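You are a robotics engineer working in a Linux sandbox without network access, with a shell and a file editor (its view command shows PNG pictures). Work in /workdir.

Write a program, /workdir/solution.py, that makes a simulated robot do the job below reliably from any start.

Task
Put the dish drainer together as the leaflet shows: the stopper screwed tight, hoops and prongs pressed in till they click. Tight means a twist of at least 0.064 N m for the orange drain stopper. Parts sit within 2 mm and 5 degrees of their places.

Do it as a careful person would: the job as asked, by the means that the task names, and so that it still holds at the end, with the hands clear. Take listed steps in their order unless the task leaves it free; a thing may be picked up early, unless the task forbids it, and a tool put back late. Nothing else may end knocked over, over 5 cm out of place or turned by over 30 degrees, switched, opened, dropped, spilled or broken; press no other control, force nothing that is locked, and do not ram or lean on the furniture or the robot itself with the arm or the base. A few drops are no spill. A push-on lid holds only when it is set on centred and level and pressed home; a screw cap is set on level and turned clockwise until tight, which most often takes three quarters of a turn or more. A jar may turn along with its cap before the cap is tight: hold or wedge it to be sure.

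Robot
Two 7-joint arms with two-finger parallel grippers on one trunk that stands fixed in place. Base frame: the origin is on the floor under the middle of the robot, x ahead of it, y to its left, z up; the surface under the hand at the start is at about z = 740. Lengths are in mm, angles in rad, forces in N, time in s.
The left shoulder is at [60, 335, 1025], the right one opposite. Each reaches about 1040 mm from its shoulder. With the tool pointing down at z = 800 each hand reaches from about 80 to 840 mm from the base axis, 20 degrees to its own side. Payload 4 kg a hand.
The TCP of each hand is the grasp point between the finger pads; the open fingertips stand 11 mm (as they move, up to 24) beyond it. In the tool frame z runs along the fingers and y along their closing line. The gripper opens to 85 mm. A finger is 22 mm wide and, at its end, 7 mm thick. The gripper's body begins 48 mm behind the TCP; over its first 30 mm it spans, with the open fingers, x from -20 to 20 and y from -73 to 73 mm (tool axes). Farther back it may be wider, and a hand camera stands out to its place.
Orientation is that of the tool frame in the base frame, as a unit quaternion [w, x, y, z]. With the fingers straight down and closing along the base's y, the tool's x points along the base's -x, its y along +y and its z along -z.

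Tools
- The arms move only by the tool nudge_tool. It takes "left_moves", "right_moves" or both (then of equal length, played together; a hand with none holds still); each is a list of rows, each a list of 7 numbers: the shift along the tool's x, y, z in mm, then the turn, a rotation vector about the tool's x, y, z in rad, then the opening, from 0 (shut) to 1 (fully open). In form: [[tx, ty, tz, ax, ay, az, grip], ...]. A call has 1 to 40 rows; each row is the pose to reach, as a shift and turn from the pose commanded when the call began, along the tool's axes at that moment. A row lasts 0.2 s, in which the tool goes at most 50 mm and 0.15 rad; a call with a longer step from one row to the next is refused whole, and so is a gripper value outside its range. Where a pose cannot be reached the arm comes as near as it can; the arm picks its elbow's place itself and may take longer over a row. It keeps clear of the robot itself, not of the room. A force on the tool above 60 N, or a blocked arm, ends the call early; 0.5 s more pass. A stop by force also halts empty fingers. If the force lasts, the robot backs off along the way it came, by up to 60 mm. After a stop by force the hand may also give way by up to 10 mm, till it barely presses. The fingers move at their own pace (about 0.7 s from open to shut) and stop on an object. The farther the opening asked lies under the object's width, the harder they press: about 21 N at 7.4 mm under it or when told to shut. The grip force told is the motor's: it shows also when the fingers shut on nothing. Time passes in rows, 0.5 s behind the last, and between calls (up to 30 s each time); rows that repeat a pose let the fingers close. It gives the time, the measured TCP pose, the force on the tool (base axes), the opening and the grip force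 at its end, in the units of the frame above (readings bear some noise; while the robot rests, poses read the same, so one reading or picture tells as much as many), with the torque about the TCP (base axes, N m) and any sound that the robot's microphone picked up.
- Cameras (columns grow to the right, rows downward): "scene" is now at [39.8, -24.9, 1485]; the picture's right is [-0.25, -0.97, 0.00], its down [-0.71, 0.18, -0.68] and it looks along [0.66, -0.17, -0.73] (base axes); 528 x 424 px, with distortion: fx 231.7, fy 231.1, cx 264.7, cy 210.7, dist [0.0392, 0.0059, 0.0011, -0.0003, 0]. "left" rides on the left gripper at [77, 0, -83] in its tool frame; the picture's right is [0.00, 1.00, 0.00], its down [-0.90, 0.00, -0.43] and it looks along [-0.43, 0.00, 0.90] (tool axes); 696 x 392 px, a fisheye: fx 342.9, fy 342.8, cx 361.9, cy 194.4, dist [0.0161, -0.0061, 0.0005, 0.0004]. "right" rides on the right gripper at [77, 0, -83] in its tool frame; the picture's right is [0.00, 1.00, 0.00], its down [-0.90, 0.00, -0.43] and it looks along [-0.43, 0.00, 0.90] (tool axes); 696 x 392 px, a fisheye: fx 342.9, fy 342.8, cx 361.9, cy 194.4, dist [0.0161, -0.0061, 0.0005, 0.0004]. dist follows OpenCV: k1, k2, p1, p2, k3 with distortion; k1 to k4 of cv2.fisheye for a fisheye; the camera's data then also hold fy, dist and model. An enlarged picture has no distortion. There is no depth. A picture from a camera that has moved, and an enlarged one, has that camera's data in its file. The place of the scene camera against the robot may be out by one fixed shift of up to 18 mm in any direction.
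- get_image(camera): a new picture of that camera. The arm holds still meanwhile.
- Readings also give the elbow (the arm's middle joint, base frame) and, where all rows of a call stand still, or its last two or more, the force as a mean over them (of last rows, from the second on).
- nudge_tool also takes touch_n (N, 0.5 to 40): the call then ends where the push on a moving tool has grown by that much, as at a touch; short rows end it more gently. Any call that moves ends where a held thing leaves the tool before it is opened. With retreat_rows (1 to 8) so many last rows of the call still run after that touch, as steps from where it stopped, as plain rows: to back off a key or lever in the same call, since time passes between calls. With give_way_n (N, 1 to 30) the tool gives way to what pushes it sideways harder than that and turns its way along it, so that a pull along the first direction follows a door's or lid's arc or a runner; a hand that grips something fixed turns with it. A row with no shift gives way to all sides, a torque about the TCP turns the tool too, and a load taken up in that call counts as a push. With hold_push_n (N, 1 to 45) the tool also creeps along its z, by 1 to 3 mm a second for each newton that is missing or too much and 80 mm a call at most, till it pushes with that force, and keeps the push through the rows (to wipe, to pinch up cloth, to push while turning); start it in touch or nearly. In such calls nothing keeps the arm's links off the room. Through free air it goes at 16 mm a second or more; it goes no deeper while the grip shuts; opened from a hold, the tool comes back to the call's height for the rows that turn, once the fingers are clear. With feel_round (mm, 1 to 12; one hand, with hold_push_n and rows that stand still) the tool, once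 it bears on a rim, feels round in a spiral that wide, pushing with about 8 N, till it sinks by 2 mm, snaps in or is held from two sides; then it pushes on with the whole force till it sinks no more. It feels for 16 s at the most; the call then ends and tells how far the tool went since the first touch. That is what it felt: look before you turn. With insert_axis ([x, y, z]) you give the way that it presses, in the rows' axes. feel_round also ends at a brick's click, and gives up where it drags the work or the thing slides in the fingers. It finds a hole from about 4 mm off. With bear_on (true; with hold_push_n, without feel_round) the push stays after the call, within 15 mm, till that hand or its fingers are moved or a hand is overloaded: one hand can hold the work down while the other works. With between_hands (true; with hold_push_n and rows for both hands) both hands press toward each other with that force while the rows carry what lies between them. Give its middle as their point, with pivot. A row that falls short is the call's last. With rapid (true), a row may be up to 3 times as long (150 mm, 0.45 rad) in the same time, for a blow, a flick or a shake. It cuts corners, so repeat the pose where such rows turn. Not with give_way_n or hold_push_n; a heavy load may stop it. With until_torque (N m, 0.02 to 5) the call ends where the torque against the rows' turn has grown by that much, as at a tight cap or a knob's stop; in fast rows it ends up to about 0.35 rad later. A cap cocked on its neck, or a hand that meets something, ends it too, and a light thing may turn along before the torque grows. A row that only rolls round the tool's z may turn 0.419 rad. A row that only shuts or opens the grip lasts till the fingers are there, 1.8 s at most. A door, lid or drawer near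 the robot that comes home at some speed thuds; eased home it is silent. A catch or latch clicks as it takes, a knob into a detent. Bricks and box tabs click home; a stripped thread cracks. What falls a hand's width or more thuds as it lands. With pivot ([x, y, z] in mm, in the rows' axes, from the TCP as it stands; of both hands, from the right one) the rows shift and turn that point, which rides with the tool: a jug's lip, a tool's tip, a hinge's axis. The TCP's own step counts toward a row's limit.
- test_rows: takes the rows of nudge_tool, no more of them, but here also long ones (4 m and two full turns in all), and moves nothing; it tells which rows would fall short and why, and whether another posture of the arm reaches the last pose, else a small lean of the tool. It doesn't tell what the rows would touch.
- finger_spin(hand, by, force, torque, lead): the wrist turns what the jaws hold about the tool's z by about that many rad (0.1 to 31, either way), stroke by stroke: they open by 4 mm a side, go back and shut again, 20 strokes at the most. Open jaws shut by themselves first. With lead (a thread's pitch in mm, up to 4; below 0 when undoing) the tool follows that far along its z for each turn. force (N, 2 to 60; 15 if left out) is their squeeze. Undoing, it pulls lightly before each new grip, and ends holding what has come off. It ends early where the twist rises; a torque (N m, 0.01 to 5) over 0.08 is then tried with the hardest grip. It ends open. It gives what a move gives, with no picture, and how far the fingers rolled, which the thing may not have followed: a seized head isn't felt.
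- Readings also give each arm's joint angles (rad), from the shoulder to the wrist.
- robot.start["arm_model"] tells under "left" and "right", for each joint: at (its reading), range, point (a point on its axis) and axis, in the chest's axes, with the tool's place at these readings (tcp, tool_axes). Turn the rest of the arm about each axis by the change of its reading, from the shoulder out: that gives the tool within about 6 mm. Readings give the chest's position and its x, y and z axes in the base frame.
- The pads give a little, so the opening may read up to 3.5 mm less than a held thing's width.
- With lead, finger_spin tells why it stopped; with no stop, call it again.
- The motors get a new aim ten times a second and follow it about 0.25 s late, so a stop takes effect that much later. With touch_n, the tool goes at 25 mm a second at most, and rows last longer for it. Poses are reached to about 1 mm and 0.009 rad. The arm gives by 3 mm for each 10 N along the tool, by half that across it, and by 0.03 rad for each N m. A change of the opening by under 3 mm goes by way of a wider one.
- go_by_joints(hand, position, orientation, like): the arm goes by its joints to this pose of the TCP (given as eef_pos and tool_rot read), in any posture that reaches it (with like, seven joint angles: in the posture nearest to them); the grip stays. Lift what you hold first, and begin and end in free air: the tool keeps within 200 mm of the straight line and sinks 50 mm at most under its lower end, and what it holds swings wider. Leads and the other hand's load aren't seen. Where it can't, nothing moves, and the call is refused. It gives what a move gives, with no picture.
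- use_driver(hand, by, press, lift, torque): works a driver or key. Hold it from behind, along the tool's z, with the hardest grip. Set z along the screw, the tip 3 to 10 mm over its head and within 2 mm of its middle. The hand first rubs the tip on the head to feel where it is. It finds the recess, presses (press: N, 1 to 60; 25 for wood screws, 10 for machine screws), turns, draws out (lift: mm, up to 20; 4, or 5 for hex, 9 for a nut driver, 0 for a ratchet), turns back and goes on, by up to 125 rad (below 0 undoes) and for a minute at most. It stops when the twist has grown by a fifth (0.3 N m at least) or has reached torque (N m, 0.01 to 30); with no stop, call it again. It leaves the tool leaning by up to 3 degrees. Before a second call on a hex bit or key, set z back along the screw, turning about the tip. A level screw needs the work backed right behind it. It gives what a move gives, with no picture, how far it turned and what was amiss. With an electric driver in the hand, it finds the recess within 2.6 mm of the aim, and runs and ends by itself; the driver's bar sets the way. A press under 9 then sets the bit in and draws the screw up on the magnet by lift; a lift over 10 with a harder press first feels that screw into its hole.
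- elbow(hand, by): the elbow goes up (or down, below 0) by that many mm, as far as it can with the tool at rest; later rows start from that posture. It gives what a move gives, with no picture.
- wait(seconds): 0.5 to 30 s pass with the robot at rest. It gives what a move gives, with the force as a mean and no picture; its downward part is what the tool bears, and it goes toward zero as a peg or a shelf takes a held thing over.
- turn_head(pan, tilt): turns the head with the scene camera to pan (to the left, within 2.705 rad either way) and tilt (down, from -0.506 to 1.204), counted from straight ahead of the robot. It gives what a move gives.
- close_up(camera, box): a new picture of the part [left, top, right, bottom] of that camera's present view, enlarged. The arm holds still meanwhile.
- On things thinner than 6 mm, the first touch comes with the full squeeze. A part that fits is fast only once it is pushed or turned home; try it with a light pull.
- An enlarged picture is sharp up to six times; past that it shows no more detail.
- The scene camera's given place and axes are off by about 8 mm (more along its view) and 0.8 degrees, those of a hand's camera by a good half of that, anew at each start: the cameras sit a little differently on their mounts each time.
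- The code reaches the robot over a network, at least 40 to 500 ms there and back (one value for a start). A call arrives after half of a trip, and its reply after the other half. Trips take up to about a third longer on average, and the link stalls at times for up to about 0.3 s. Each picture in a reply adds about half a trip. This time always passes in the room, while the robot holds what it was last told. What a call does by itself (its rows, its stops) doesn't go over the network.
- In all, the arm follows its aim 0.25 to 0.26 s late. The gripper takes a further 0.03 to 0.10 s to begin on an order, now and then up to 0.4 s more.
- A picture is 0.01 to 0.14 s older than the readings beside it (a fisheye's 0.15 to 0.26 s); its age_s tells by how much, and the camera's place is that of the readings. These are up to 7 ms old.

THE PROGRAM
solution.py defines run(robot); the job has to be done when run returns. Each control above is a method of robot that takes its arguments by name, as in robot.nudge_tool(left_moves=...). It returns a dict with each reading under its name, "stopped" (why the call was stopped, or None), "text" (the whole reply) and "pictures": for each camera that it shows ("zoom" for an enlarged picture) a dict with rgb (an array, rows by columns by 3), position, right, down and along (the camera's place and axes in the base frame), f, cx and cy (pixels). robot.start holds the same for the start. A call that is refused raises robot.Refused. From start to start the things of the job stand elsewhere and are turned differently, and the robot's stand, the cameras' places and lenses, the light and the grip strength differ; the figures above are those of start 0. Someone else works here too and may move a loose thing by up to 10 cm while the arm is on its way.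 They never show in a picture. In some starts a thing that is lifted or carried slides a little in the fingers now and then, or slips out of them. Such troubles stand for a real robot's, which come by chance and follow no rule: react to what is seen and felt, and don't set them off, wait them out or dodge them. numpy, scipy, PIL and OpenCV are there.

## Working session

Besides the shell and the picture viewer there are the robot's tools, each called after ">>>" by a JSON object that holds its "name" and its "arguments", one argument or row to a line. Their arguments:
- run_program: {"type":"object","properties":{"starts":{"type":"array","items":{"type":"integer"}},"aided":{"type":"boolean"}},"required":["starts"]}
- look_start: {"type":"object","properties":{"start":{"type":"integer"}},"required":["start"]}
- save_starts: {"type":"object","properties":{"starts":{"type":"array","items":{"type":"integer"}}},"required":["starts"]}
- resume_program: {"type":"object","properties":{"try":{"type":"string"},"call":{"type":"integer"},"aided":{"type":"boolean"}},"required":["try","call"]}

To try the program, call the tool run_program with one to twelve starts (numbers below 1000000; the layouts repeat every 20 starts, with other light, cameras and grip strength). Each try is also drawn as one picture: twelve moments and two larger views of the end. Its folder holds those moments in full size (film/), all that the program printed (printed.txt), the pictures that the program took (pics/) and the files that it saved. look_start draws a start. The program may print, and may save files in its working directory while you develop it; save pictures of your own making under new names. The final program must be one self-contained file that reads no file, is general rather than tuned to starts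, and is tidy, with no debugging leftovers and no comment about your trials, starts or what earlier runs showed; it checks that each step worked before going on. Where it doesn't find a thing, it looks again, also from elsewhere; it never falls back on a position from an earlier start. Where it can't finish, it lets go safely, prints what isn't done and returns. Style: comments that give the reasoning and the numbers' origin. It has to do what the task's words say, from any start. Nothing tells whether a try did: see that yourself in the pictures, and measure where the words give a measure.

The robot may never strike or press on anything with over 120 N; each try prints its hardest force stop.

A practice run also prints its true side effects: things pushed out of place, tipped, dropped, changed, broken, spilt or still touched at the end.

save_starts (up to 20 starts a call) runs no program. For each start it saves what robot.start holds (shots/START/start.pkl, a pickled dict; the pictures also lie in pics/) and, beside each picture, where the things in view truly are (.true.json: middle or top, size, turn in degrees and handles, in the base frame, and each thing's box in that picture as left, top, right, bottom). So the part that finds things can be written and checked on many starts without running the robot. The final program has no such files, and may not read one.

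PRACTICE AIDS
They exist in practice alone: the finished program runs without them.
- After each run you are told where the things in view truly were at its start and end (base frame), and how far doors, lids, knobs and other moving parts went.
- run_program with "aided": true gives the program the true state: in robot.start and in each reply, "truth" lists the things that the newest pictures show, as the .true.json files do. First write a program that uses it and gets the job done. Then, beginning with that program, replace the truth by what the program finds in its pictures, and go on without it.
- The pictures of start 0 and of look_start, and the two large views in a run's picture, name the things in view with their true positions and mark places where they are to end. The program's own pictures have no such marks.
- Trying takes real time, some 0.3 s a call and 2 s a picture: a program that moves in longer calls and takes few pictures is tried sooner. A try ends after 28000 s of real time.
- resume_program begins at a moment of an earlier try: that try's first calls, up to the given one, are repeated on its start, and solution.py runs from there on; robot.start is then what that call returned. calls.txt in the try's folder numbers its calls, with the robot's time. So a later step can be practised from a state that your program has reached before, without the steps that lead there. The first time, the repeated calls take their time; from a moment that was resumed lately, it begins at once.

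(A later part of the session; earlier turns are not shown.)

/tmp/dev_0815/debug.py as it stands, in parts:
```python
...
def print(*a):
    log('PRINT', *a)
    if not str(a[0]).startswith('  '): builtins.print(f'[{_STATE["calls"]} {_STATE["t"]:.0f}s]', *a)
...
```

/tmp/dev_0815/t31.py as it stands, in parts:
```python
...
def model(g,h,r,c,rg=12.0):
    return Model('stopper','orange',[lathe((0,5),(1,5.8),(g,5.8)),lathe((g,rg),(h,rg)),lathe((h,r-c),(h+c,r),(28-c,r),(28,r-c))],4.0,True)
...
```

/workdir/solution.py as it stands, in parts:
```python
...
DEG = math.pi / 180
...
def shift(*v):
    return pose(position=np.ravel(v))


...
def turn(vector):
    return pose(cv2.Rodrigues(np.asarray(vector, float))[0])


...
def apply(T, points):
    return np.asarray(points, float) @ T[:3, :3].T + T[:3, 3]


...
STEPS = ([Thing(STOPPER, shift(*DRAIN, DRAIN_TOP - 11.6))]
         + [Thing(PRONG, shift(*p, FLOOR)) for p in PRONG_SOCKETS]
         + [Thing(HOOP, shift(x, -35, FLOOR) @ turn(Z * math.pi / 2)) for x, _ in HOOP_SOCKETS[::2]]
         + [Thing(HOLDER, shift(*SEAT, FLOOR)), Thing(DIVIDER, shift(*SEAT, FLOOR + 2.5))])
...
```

```bash
cd /workdir && sed -n 1830,2137p solution.py
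```

```text
        return part

    # ------------------------------------------------------------------ gripping anew

    def put_down(self, stop):
        arm = self.arm
        self.travel(stop.pose @ inv(self.held.pose))
        self.track_held([arm.picture()])
        goal = self.held.model.alike(stop.pose, self.carried[0].pose) @ inv(self.held.pose)
        self.lower(up(BOARD + 6) @ goal)
        arm.move(up(-8) @ goal, step=1.5, touch_n=3)
        self.check_grip()
        self.scene.loose.append(self.release(stop.gap))
        self.rise()

    def lay_aside(self):
        """Put the part on the bare table leaning just as it does, to come to rest by itself.
        Chance helps to choose the place, so that a second time it lies differently."""
        part, grasp = self.carried[0], inv(self.held.pose)
        T = min(self.scene.bare_poses(part, part.pose),
                key=lambda T: self.scene.strain(T @ grasp) + self.random.uniform(0, 0.2))
        self.put_down(Stop(0, T, self.grasp.width + 10))

    def hand_over(self, stop):
        """Let the left hand hold the part upright while the right one takes it from above."""
        arm, left, scene, model = self.arm, self.left, self.scene, self.held.model
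        self.travel(stop.pose @ inv(self.held.pose))
        self.track_held(arm.look(apply(self.carried[0].pose, model.corners)))
        offer = stop.pose @ inv(self.held.pose)
        arm.settle(offer)
        hold, width = vice_hold(scene, model, offer)
        before = hold @ shift(0, 0, -100)
        left.opening = width + VICE_ROOM
        onward = next(self.destinations(self.carried[0]))
        scene.obstacles.append(Thing(LEFT_HAND, hold))
        try:
            if self.swing_left(before) or left.move(before, hold @ shift(0, 0, -50)) or left.move(hold, touch_n=8):
                raise Surprise('the left hand met something')
            left.open_to(0)
            if abs(left.gap - width) > 3:
                raise Surprise(f'the left hand did not close on the {model.name}')
            grasp, part = self.grasp, self.release(stop.gap)
            aside = offer @ shift(0, 0, -70)
            try:
                self.move(aside)
                scene.headroom = VICE[2] + 120
                self.take_from_vice(part, onward)
            except self.troubles:       # take it back as it was given
                arm.opening = stop.gap
                self.travel(aside)
                self.move(aside, offer)
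                self.grip(model, grasp, offer, stop.gap)
                raise
        finally:
            scene.headroom = TRAVEL
            scene.obstacles.pop()
            self.lost_at = self.lost_at if self.held else hold[:3, 3]
            left.open_to(width + VICE_ROOM)
            left.move(left.tool @ shift(0, 0, -80), step=20)
            self.swing_left(LEFT_PARK)

    def take_from_vice(self, part, onward):
        """The part may have turned between the hands, so it is first looked at from the right."""
        model, scene = part.model, self.scene
        shots = self.views([middle_of(part)], 260, 0.6, (-1.0, -2.4), zoom=model.radius + 15)
        if shots:
            T, _ = refine(model, part.pose, shots, (4, 4, 4, 0.1, 0.1, 0.1), (9, 6, 4, 2, 1.2), scene.obstacles[-1:])
            part = Thing(model, T)
        plan = plan_pick(scene, part, onward, self.arm.tool)
        if not plan:
            raise Surprise(f'the {model.name} cannot be brought to its place')
        self.pick(part, *plan, shots)

    # ------------------------------------------------------------------ putting in

    def deliver(self):
        """Bring the held part to its place and fasten it, or to where it can be gripped anew."""
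        model = self.step.model
        self.arm.snaps = 0
        self.deliveries += 1
        if self.deliveries > 2:     # it may not sit in the fingers as it seems to
            self.rise()
            return self.lay_aside()
        if self.in_socket(self.carried[0].pose) and (model in RESTS or self.grasp.cost < FIRM):
            return self.fasten(self.grasp.width + 4.4, found_there=True)
        self.rise()
        self.fumbled = False
        grasp = self.grasp._replace(tool=inv(self.held.pose))
        for detour, onward in enumerate(self.destinations(self.carried[0])):
            stop = onward(grasp, self.arm.tool)
            if stop and detour:
                return self.hand_over(stop) if model in VICE_HOLDS else self.put_down(stop)
            if stop:
                self.insert(stop.pose)
                return self.fasten(stop.gap)
        return self.lay_aside()

    def aim(self):
        """Look at the held part and its socket together; returns the tool's pose for its place."""
        model, scene = self.step.model, self.scene
        socket = apply(self.place, model.corners.clip(max=(99, 99, 0))) + Z * MOUTH[model]
        shots = self.arm.look(np.vstack([socket - 15, socket + 15, apply(self.carried[0].pose, model.corners)]))
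        self.track_held(shots)
        self.track_base(shots)
        place = self.place
        if model is DIVIDER:        # it goes by the holder, which has play in its seat
            seat = scene.base @ shift(*SEAT, FLOOR)
            holder, share = refine(HOLDER, seat, shots, (1, 1, 0.5, 0.005, 0.005, 0.015), (2, 1.2, 0.8), self.carried)
            if share > 0.4:
                place = holder @ inv(seat) @ place
        return model.alike(place, self.carried[0].pose) @ inv(self.held.pose)

    def insert(self, place):
        """Bring the part's foot into its socket; where it is stopped, feel round ever wider."""
        arm, model = self.arm, self.step.model
        # It is in once its foot is past the lead-in, and past the top of the holder's rails.
        mouth, depth = MOUTH[model], {STOPPER: 3.5, DIVIDER: 16}.get(model, 6)
        self.travel(place @ inv(self.held.pose))
        goal = self.aim()

        def entered():
            self.check_grip()
            return arm.snaps or arm.tool[2, 3] - goal[2, 3] < mouth - depth

        for spiral in (0, 3, 5, 7):
            self.lower(up(mouth + 14) @ goal)
            for _ in range(3):
                last, goal = goal, self.aim()
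                if model.apart(goal @ self.held.pose, last @ self.held.pose) < 2:
                    break
                arm.settle(up(mouth + 14) @ goal)
            arm.settle(up(mouth + 8) @ goal, 0.7)
            arm.move(up(mouth - depth - 8) @ goal, step=1.5, touch_n=4)
            # The stopper sinks so little that a slide in the fingers could pass for it.
            if model is STOPPER or (spiral and not entered()):
                arm.play(arm.still(2), hold_push_n=6, feel_round=spiral or 3, insert_axis=(-arm.tool[2, :3]).tolist())
            if entered():
                return
            arm.relax()
            self.move(up(10) @ arm.tool)
        self.grasp = self.grasp._replace(cost=math.inf)     # so that it is gripped anew
        raise Surprise(f'the {model.name} does not go in')

    def fasten(self, gap, found_there=False):
        """Press or screw the part home, let go and check that it is there."""
        arm, model = self.arm, self.step.model
        if model is STOPPER:
            self.screw(gap)
        else:
            height = self.offset(self.carried[0].pose)[2, 3]
            if height > 15:
                arm.move(up(10 - height) @ arm.tool, step=4, touch_n=6)
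            # The catches take some 16 N; at 26 N a part begins to slide in the fingers.
            for force in (20, 10) if model in CLICKING else (6,):
                if not arm.snaps:
                    arm.move(up(-22) @ arm.tool, step=1.5, touch_n=force)
                    self.check_grip()
            # A part must click, unless it was found in its catch already; then its height tells.
            allowed = 8 if model not in CLICKING else 2 if found_there else -math.inf
            if not arm.snaps and self.offset(self.carried[0].pose)[2, 3] > allowed:
                raise Surprise(f'the {model.name} does not go home')
            self.release(gap)
        self.rise()
        if not self.in_place(heard=model in CLICKING and arm.snaps):
            raise Surprise(f'the {model.name} is not in its place')
        self.scene.fitted.append(self.step)

    def in_place(self, heard):
        """Whether the pictures show the part within the task's 2 mm and 5 degrees of its place.

        After a click one look from above is enough; else it is looked at from all round."""
        model, scene = self.step.model, self.scene
        shots = [] if heard else self.views([apply(self.place, model.centre)], 250, 0.45, zoom=model.radius + 30)
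        shots = shots or self.arm.look(apply(self.place, model.corners))
        self.track_base(shots, seated=True)
        sigma = (1, 1, 1, 0.02, 0.02, 0.02) if heard else (2, 2, 3, 0.04, 0.04, 0.04)
        fit, share = refine(model, self.place, shots, sigma, (4, 2, 1.2, 0.8), scene.parts())
        off = self.offset(fit)
        return (share > 0.4 and np.linalg.norm(apply(off, model.centre) - model.centre) < 2 + heard
                and np.linalg.norm(rotvec(off)) < 5 * DEG)

    # ------------------------------------------------------------------ screwing

    def stroke(self, start, by, count):
        """Poses that turn the tool clockwise about the drain, as far as the arm can follow."""
        axis, arc = self.place, [start]
        while len(arc) <= count:
            T = axis @ turn(-Z * by * len(arc)) @ inv(axis) @ start
            if self.scene.strain(T) > 1 or abs(joints_for(T)[6] - roll_of(arc[-1])) > 1:
                break
            arc.append(T)
        return arc[1:]

    def regrip(self, height):
        """Grip the stopper, which is that far above its place, for the longest stroke."""
        arm, scene = self.arm, self.scene
        if angle(arm.tool[:3, 2], -Z) > 0.1:
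            self.rise()
        self.track_base(arm.look(apply(self.place, block((-40, 40), (-40, 40), (0,)))), seated=True)
        options = []
        for tilt in (0, 15, -15, 30, -30):
            # The pads cover the head, from 13.5 mm over the stopper's foot upward.
            tool = up(20.5) @ DOWN @ turn(Y * tilt * DEG) @ shift(0, 0, 7 - abs(tilt) / 8 - fingertip(25.5))
            for P in turnings(STOPPER, up(height) @ self.place):
                if scene.strain(P @ tool) < 1:
                    options.append((len(self.stroke(P @ tool, 0.3, 20)) - abs(tilt) / 10, P @ tool, tool))
            if options and max(option[0] for option in options) > 8:
                break
        if not options:
            raise Surprise('the drain is out of reach')
        _, goal, tool = max(options, key=lambda option: option[0])
        if arm.tool[2, 3] < goal[2, 3] + 15 and angle(goal[:3, 2], -Z) < 0.1:
            self.move(*route(arm.tool, goal, arm.roll))
        else:
            self.travel(goal)
            self.lower(goal)
        arm.settle(goal)
        self.grip(STOPPER, Grasp(tool, 25.5, 0.0), goal, arm.opening)

    def tighten(self):
        """Turn the stopper as far as this grip goes; returns whether it is tight.

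        The push keeps the base from turning along.  A brisk stroke may be stopped by a jolt, so
        a slow one has to meet the twist again, and a quarter more than the task asks for."""
        arm = self.arm
        for _ in range(6):
            arc = self.stroke(arm.tool, 0.135, 25)[:-4]     # the rest is kept for the slow stroke
            if not arc:
                break
            stopped = arm.play(rows_through(arm.tool, arc, 0), hold_push_n=6, until_torque=1.1 * TIGHT)
            self.check_grip()
            if stopped:
                rows = arm.still(3) + rows_through(arm.tool, self.stroke(arm.tool, 0.012, 30), 0)
                if arm.play(rows, hold_push_n=8, until_torque=1.25 * TIGHT):
                    self.check_grip()
                    return True
        return False

    def screw(self, gap):
        """Turn the stopper grip by grip till it is tight; its three turns take about five."""
        wide = 25.5 + 16
        for _ in range(12):
            height = np.clip(self.offset(self.release(gap).pose)[2, 3], 0, THREAD)
            if gap < wide:
                self.arm.open_to(wide)
            gap = wide
            self.regrip(height)
            if self.tighten():
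                self.release(wide)
                return
        self.release(wide)
        raise Surprise('the stopper does not get tight')

    # ------------------------------------------------------------------ the whole

    def install(self):
        """Do the next step, looking again after each surprise; returns whether it is done."""
        count, stale = len(self.scene.fitted), self.scene.plan is None
        for attempt in range(16):
            try:
                if stale:
                    self.look_again(attempt)
                stale = False
                if self.held is None:
                    self.take(attempt)
                if self.held:
                    self.deliver()
            except self.troubles as trouble:
                print(f'Looking again: {trouble}.')
                stale = True
            if len(self.scene.fitted) > count:
                self.lost_at = None
                return True
        return False

    def look_again(self, attempt):
        self.arm.relax()
        self.rise()
        if self.held:
            self.find_base()
        else:
            self.survey(attempt)

    def finish(self):
        """Set down whatever is still held, and lift the hand clear."""
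        self.arm.relax()
        if self.held:
            self.lay_aside()
        self.rise()
        self.move(within_reach(up(80) @ self.arm.tool))

    def work(self):
        self.swing_left(LEFT_PARK)
        # The order is the leaflet's, so a step that fails ends the work.
        for _ in STEPS:
            if not self.install():
                break


def run(robot):
    job = Job(robot)
    for stage in (job.work, job.finish):
        try:
            stage()
        except job.troubles as trouble:
            print(f'Stopped: {trouble}.')
    left = [step.model.name for step in STEPS[len(job.scene.fitted):]]
    print(f'Not done: {", ".join(left)}.' if left else 'The dish drainer is put together.')
```

```bash
cd /workdir && python3 -c "
import cv2
for s in (245,252,247,248,251,243):
    im=cv2.imread(f'runs/029_start{s}/film.png'); print(im.shape)
    b=im[600:]
    cv2.imwrite(f'pics/end_{s}.png',cv2.resize(b,None,fx=1.55,fy=1.55,interpolation=cv2.INTER_CUBIC))
"
```

```text
(1000, 1280, 3)
(1000, 1280, 3)
(1000, 1280, 3)
(1000, 1280, 3)
(1000, 1280, 3)
(1000, 1280, 3)
```

View /workdir/pics/end_245.png

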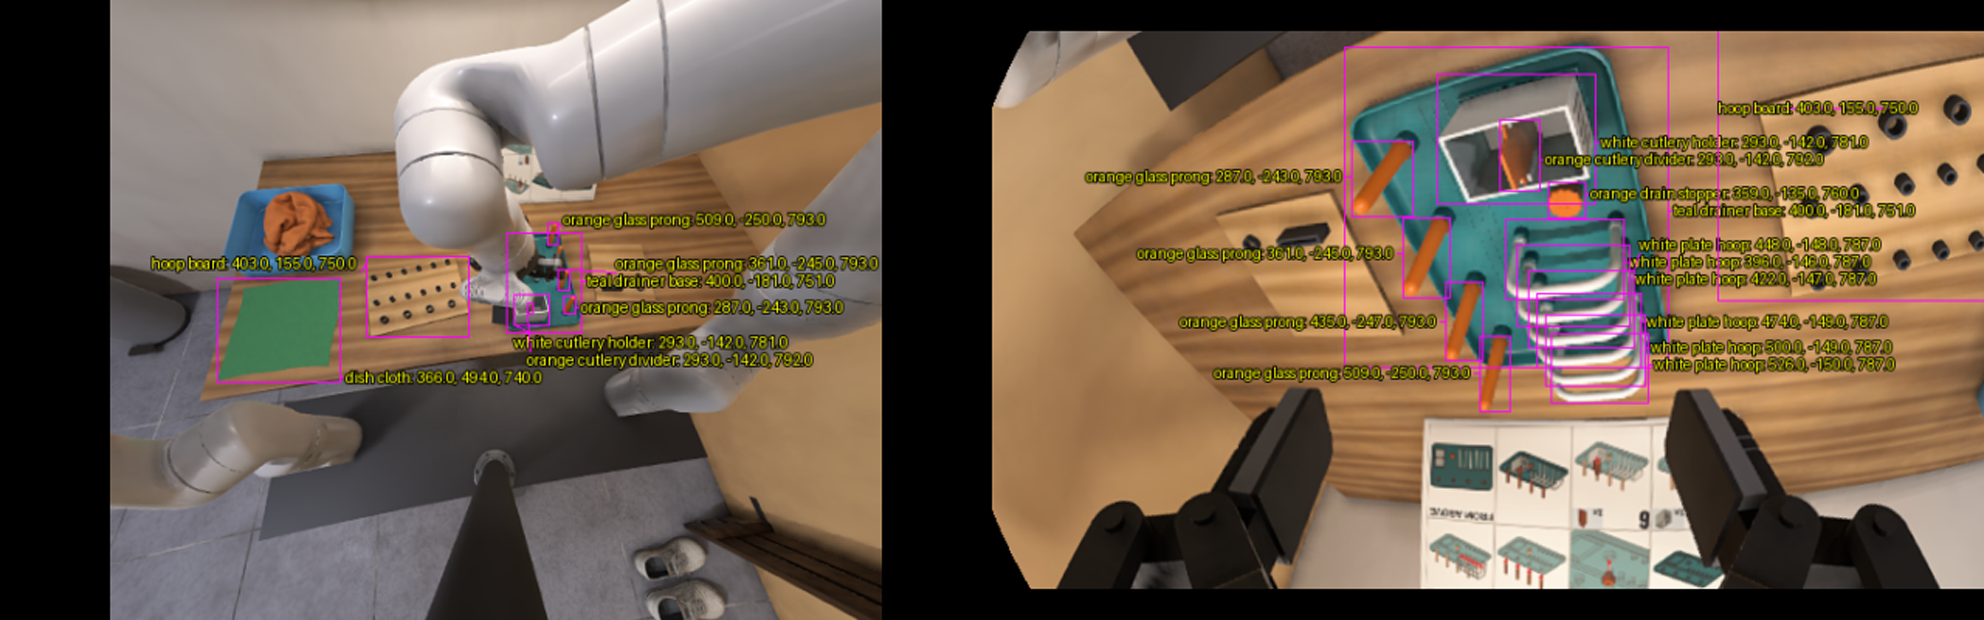

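View /workdir/pics/end_252.png

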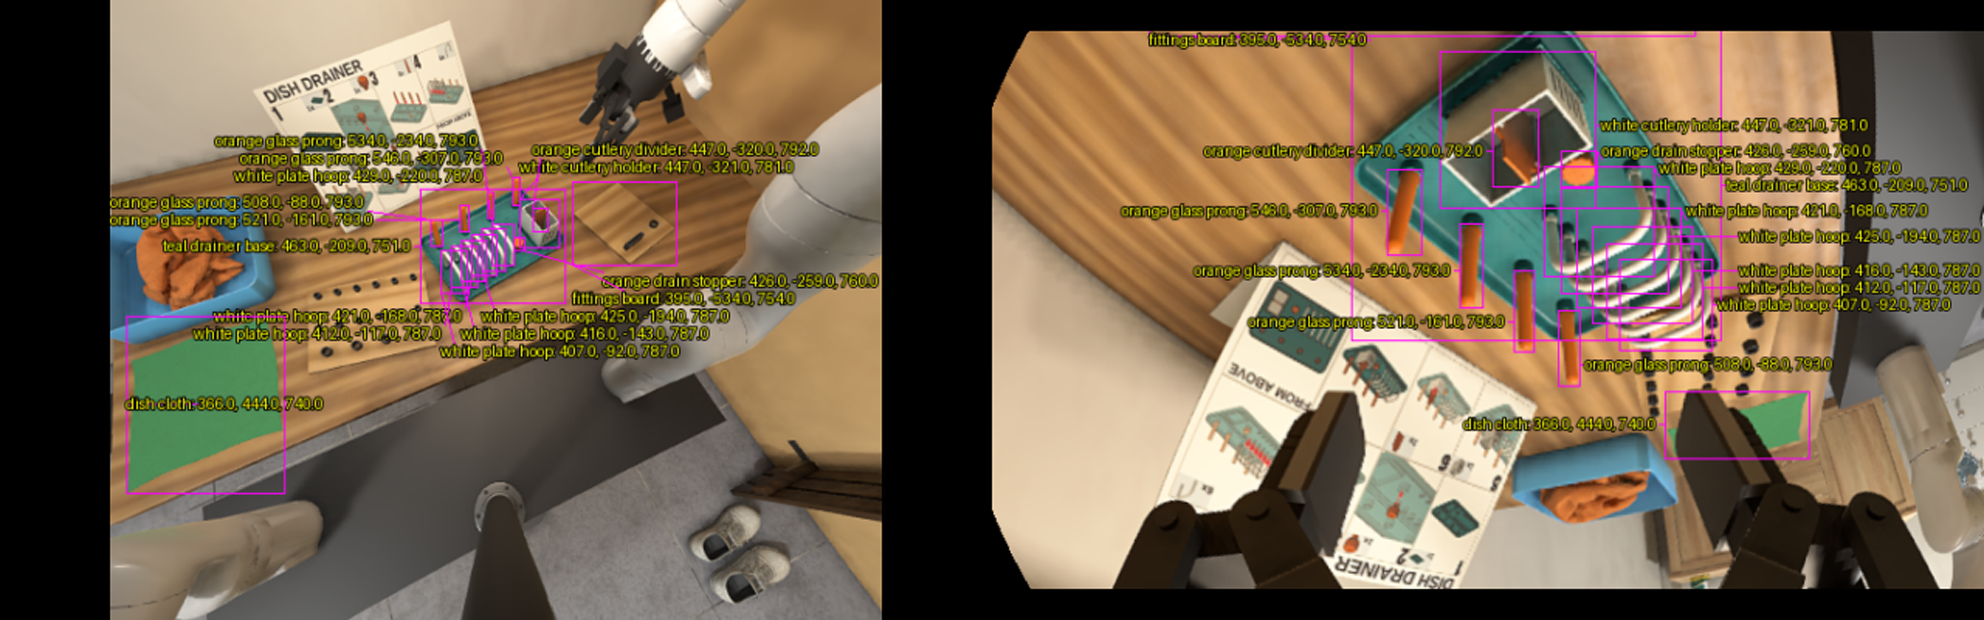

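View /workdir/pics/end_247.png

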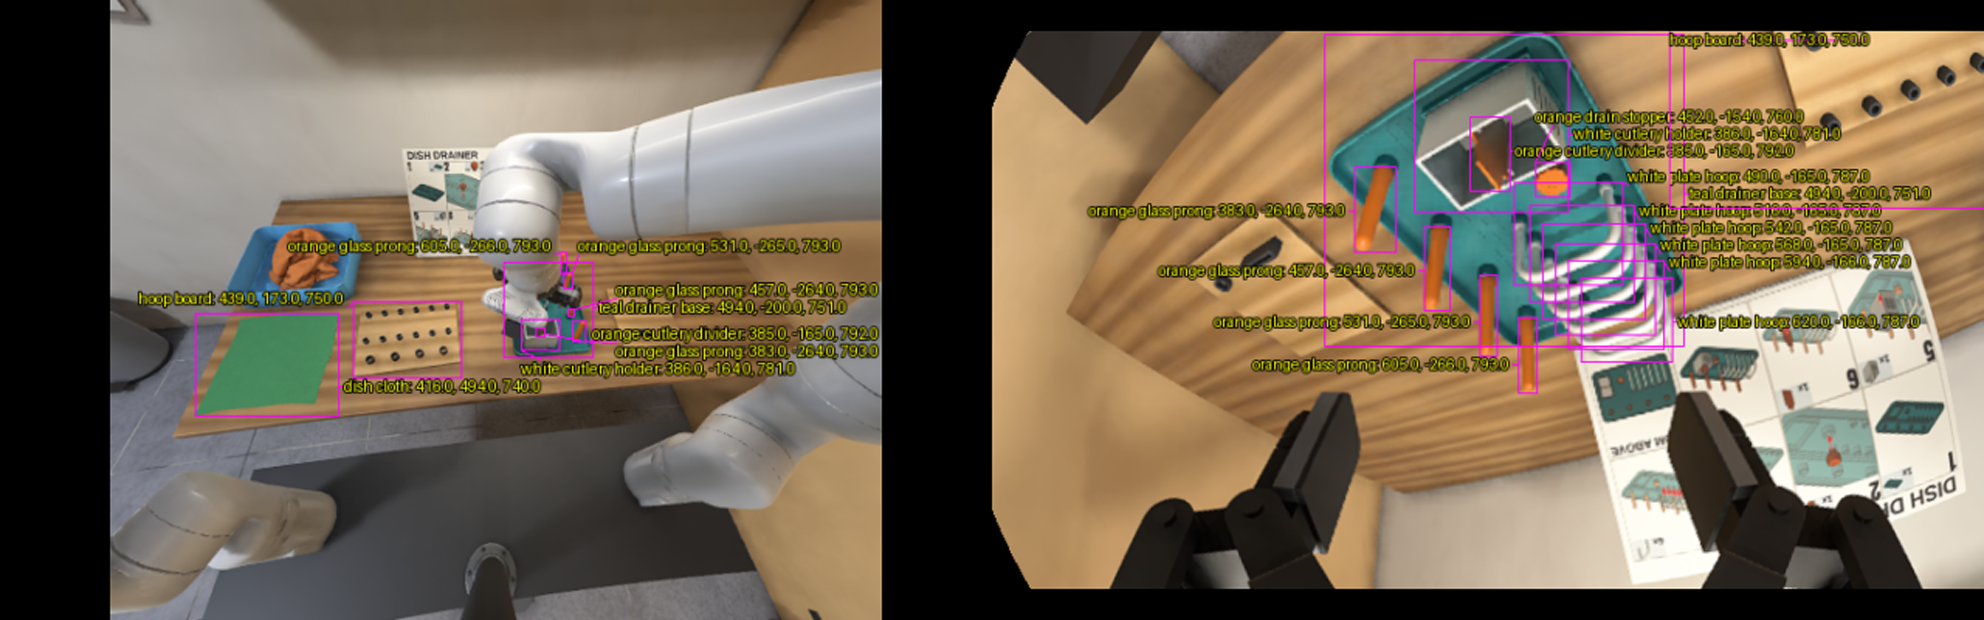

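View /workdir/pics/end_248.png

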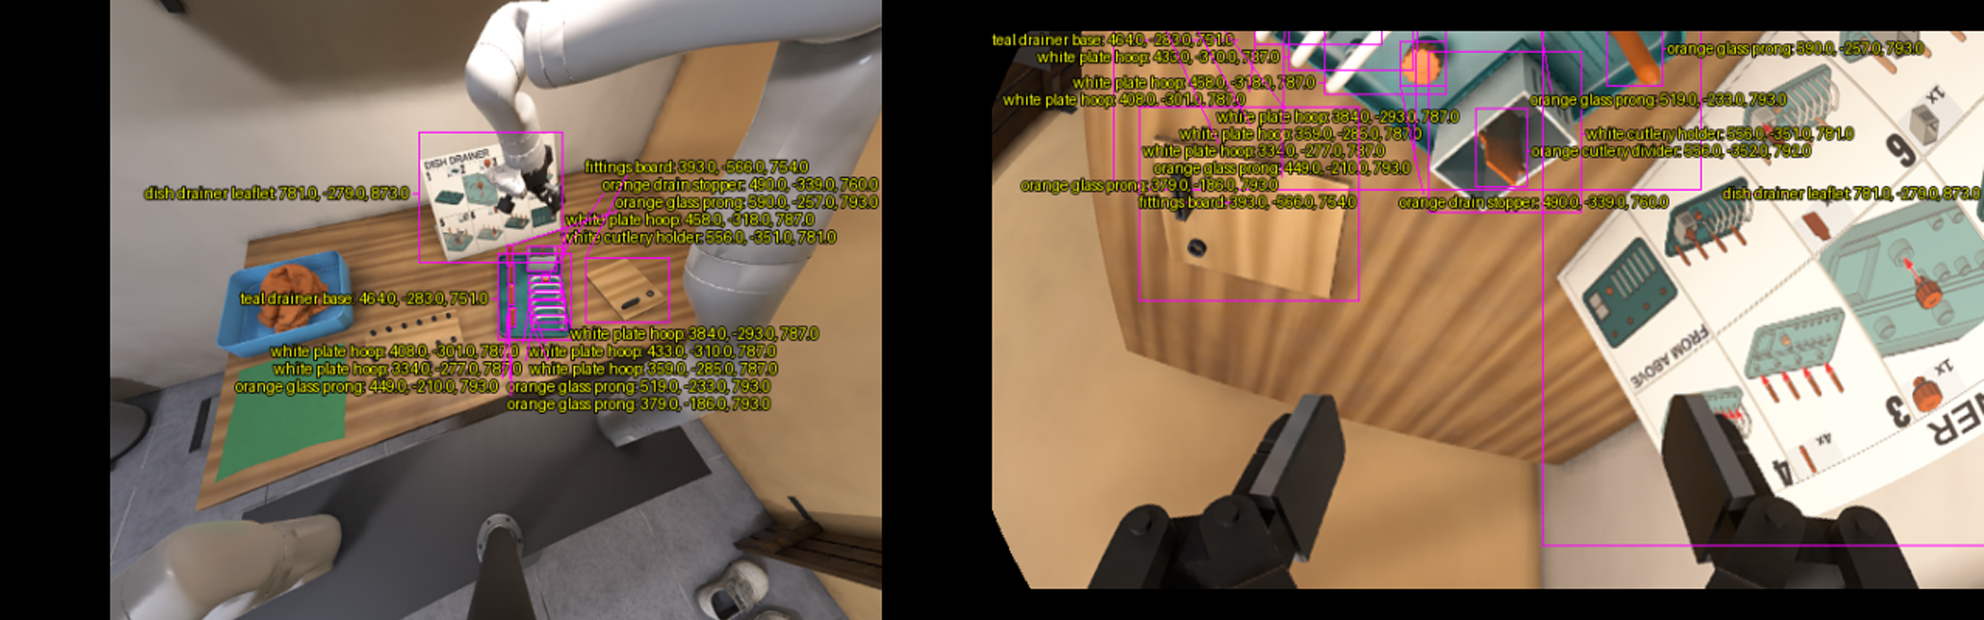

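View /workdir/pics/end_251.png

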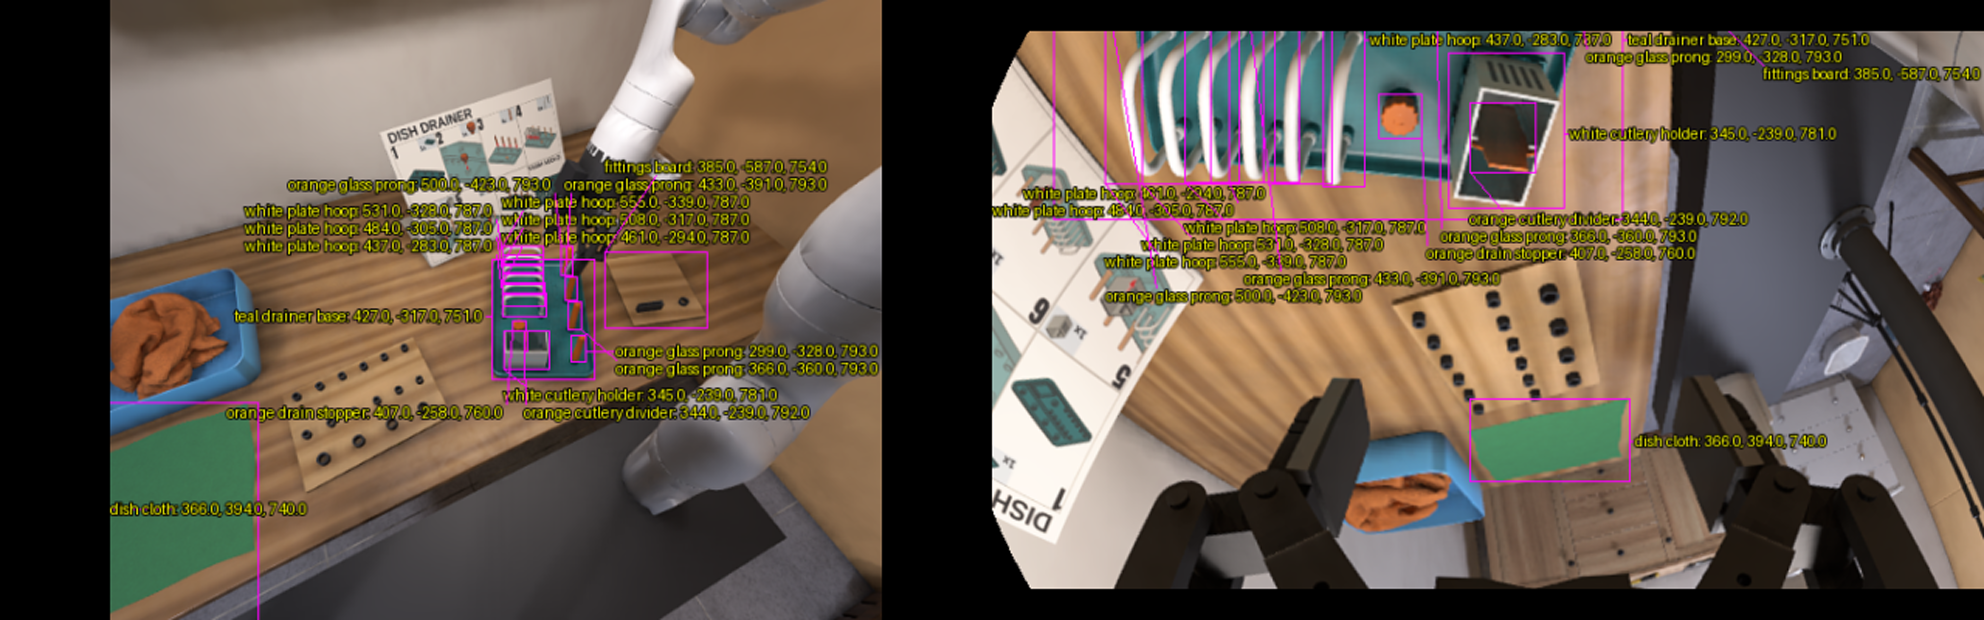

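View /workdir/pics/end_243.png

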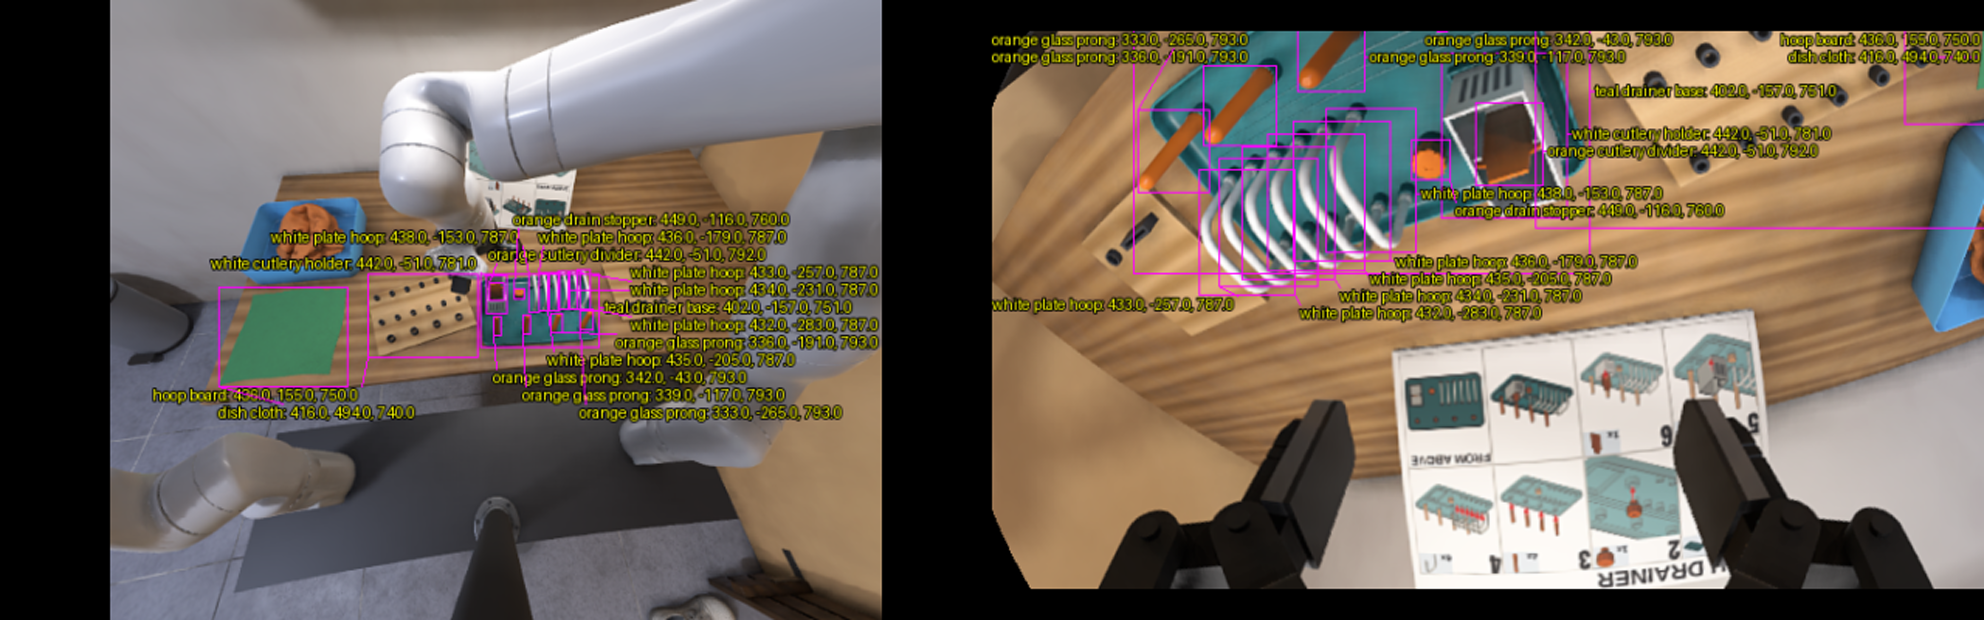

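```bash
cd /workdir/dev && cat > endcheck2.py <<'E'
# stdin lines: start basex basey | x y z ... (13 parts); the base's yaw is fitted
from lib import *
for l in sys.stdin:
    a,b=l.split('|'); n,x,y=a.split(); P=np.array(b.split(),float).reshape(-1,3); best=None
    L=np.array([apply(T,m.centre) for m,T in STEPS])
    for yaw in np.arange(0,360,.1):
        W=apply(shift(float(x),float(y),740)@turn(Z*yaw*DEG),L)
        e=np.linalg.norm(W[:,None]-P[None],axis=2).min(1)
        if best is None or (e**2).sum()<(best**2).sum(): best,by=e,yaw
    print(n,len(P),'yaw %.1f worst %.1f mm'%(by,best.max()),STEPS[best.argmax()].model.name)
E
python3 endcheck2.py <<'E'
245 400 -181|287 -243 793 361 -245 793 435 -247 793 509 -250 793 293 -142 781 293 -142 792 359 -135 760 448 -148 787 396 -146 787 422 -147 787 474 -149 787 500 -149 787 526 -150 787
252 463 -209|534 -234 793 546 -307 793 508 -88 793 521 -161 793 447 -320 792 447 -321 781 426 -259 760 429 -220 787 421 -168 787 425 -194 787 416 -143 787 412 -117 787 407 -92 787
247 494 -200|383 -264 793 457 -264 793 531 -265 793 605 -266 793 452 -154 760 386 -164 781 385 -165 792 490 -165 787 516 -165 787 542 -165 787 568 -165 787 594 -166 787 620 -166 787
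248 464 -283|590 -257 793 519 -233 793 449 -210 793 379 -186 793 490 -339 760 556 -351 781 556 -352 792 458 -318 787 433 -310 787 408 -301 787 384 -293 787 359 -285 787 334 -277 787
251 427 -317|500 -423 793 433 -391 793 366 -360 793 299 -328 793 407 -258 760 345 -239 781 344 -239 792 555 -339 787 531 -328 787 508 -317 787 484 -305 787 461 -294 787 437 -283 787
243 402 -157|333 -265 793 336 -191 793 339 -117 793 342 -43 793 449 -116 760 442 -51 781 442 -51 792 438 -153 787 436 -179 787 435 -205 787 434 -231 787 433 -257 787 432 -283 787
E
cd /workdir && python3 -m py_compile solution.py && grep -n "open(\|import os\|pickle\|truth\|imwrite\|\.save" solution.py; grep -n "print(" solution.py; for d in runs/027_* runs/029_*; do cmp -s $d/solution.py solution.py && echo "$d same" || echo "$d DIFFERENT"; done; rm -rf __pycache__
```

```text
245 13 yaw 178.1 worst 0.7 mm prong
252 13 yaw 279.8 worst 1.5 mm divider
247 13 yaw 179.6 worst 1.5 mm divider
248 13 yaw 341.5 worst 1.8 mm divider
251 13 yaw 154.7 worst 0.7 mm holder
243 13 yaw 87.6 worst 0.9 mm hoop
667:        on_base = self.footprint(BASE, base, 25)
673:        self.stands *= self.footprint(BASE, base, 500)
675:        self.floor = np.where(self.footprint(BASE, base, 6), 22.0, BOARD)
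680:    def footprint(self, model, T, margin):
691:        taken = np.any([self.footprint(*other, 5) for other in others] + [self.stands < 0.4], 0)
2098:                print(f'Looking again: {trouble}.')
2135:            print(f'Stopped: {trouble}.')
2137:    print(f'Not done: {", ".join(left)}.' if left else 'The dish drainer is put together.')
runs/027_start240 same
runs/027_start244 same
runs/027_start250 same
runs/027_start255 same
runs/027_start257 same
runs/027_start258 same
runs/027_start259 same
runs/029_start241 same
runs/029_start243 same
runs/029_start245 same
runs/029_start247 same
runs/029_start248 same
runs/029_start251 same
runs/029_start252 same
```

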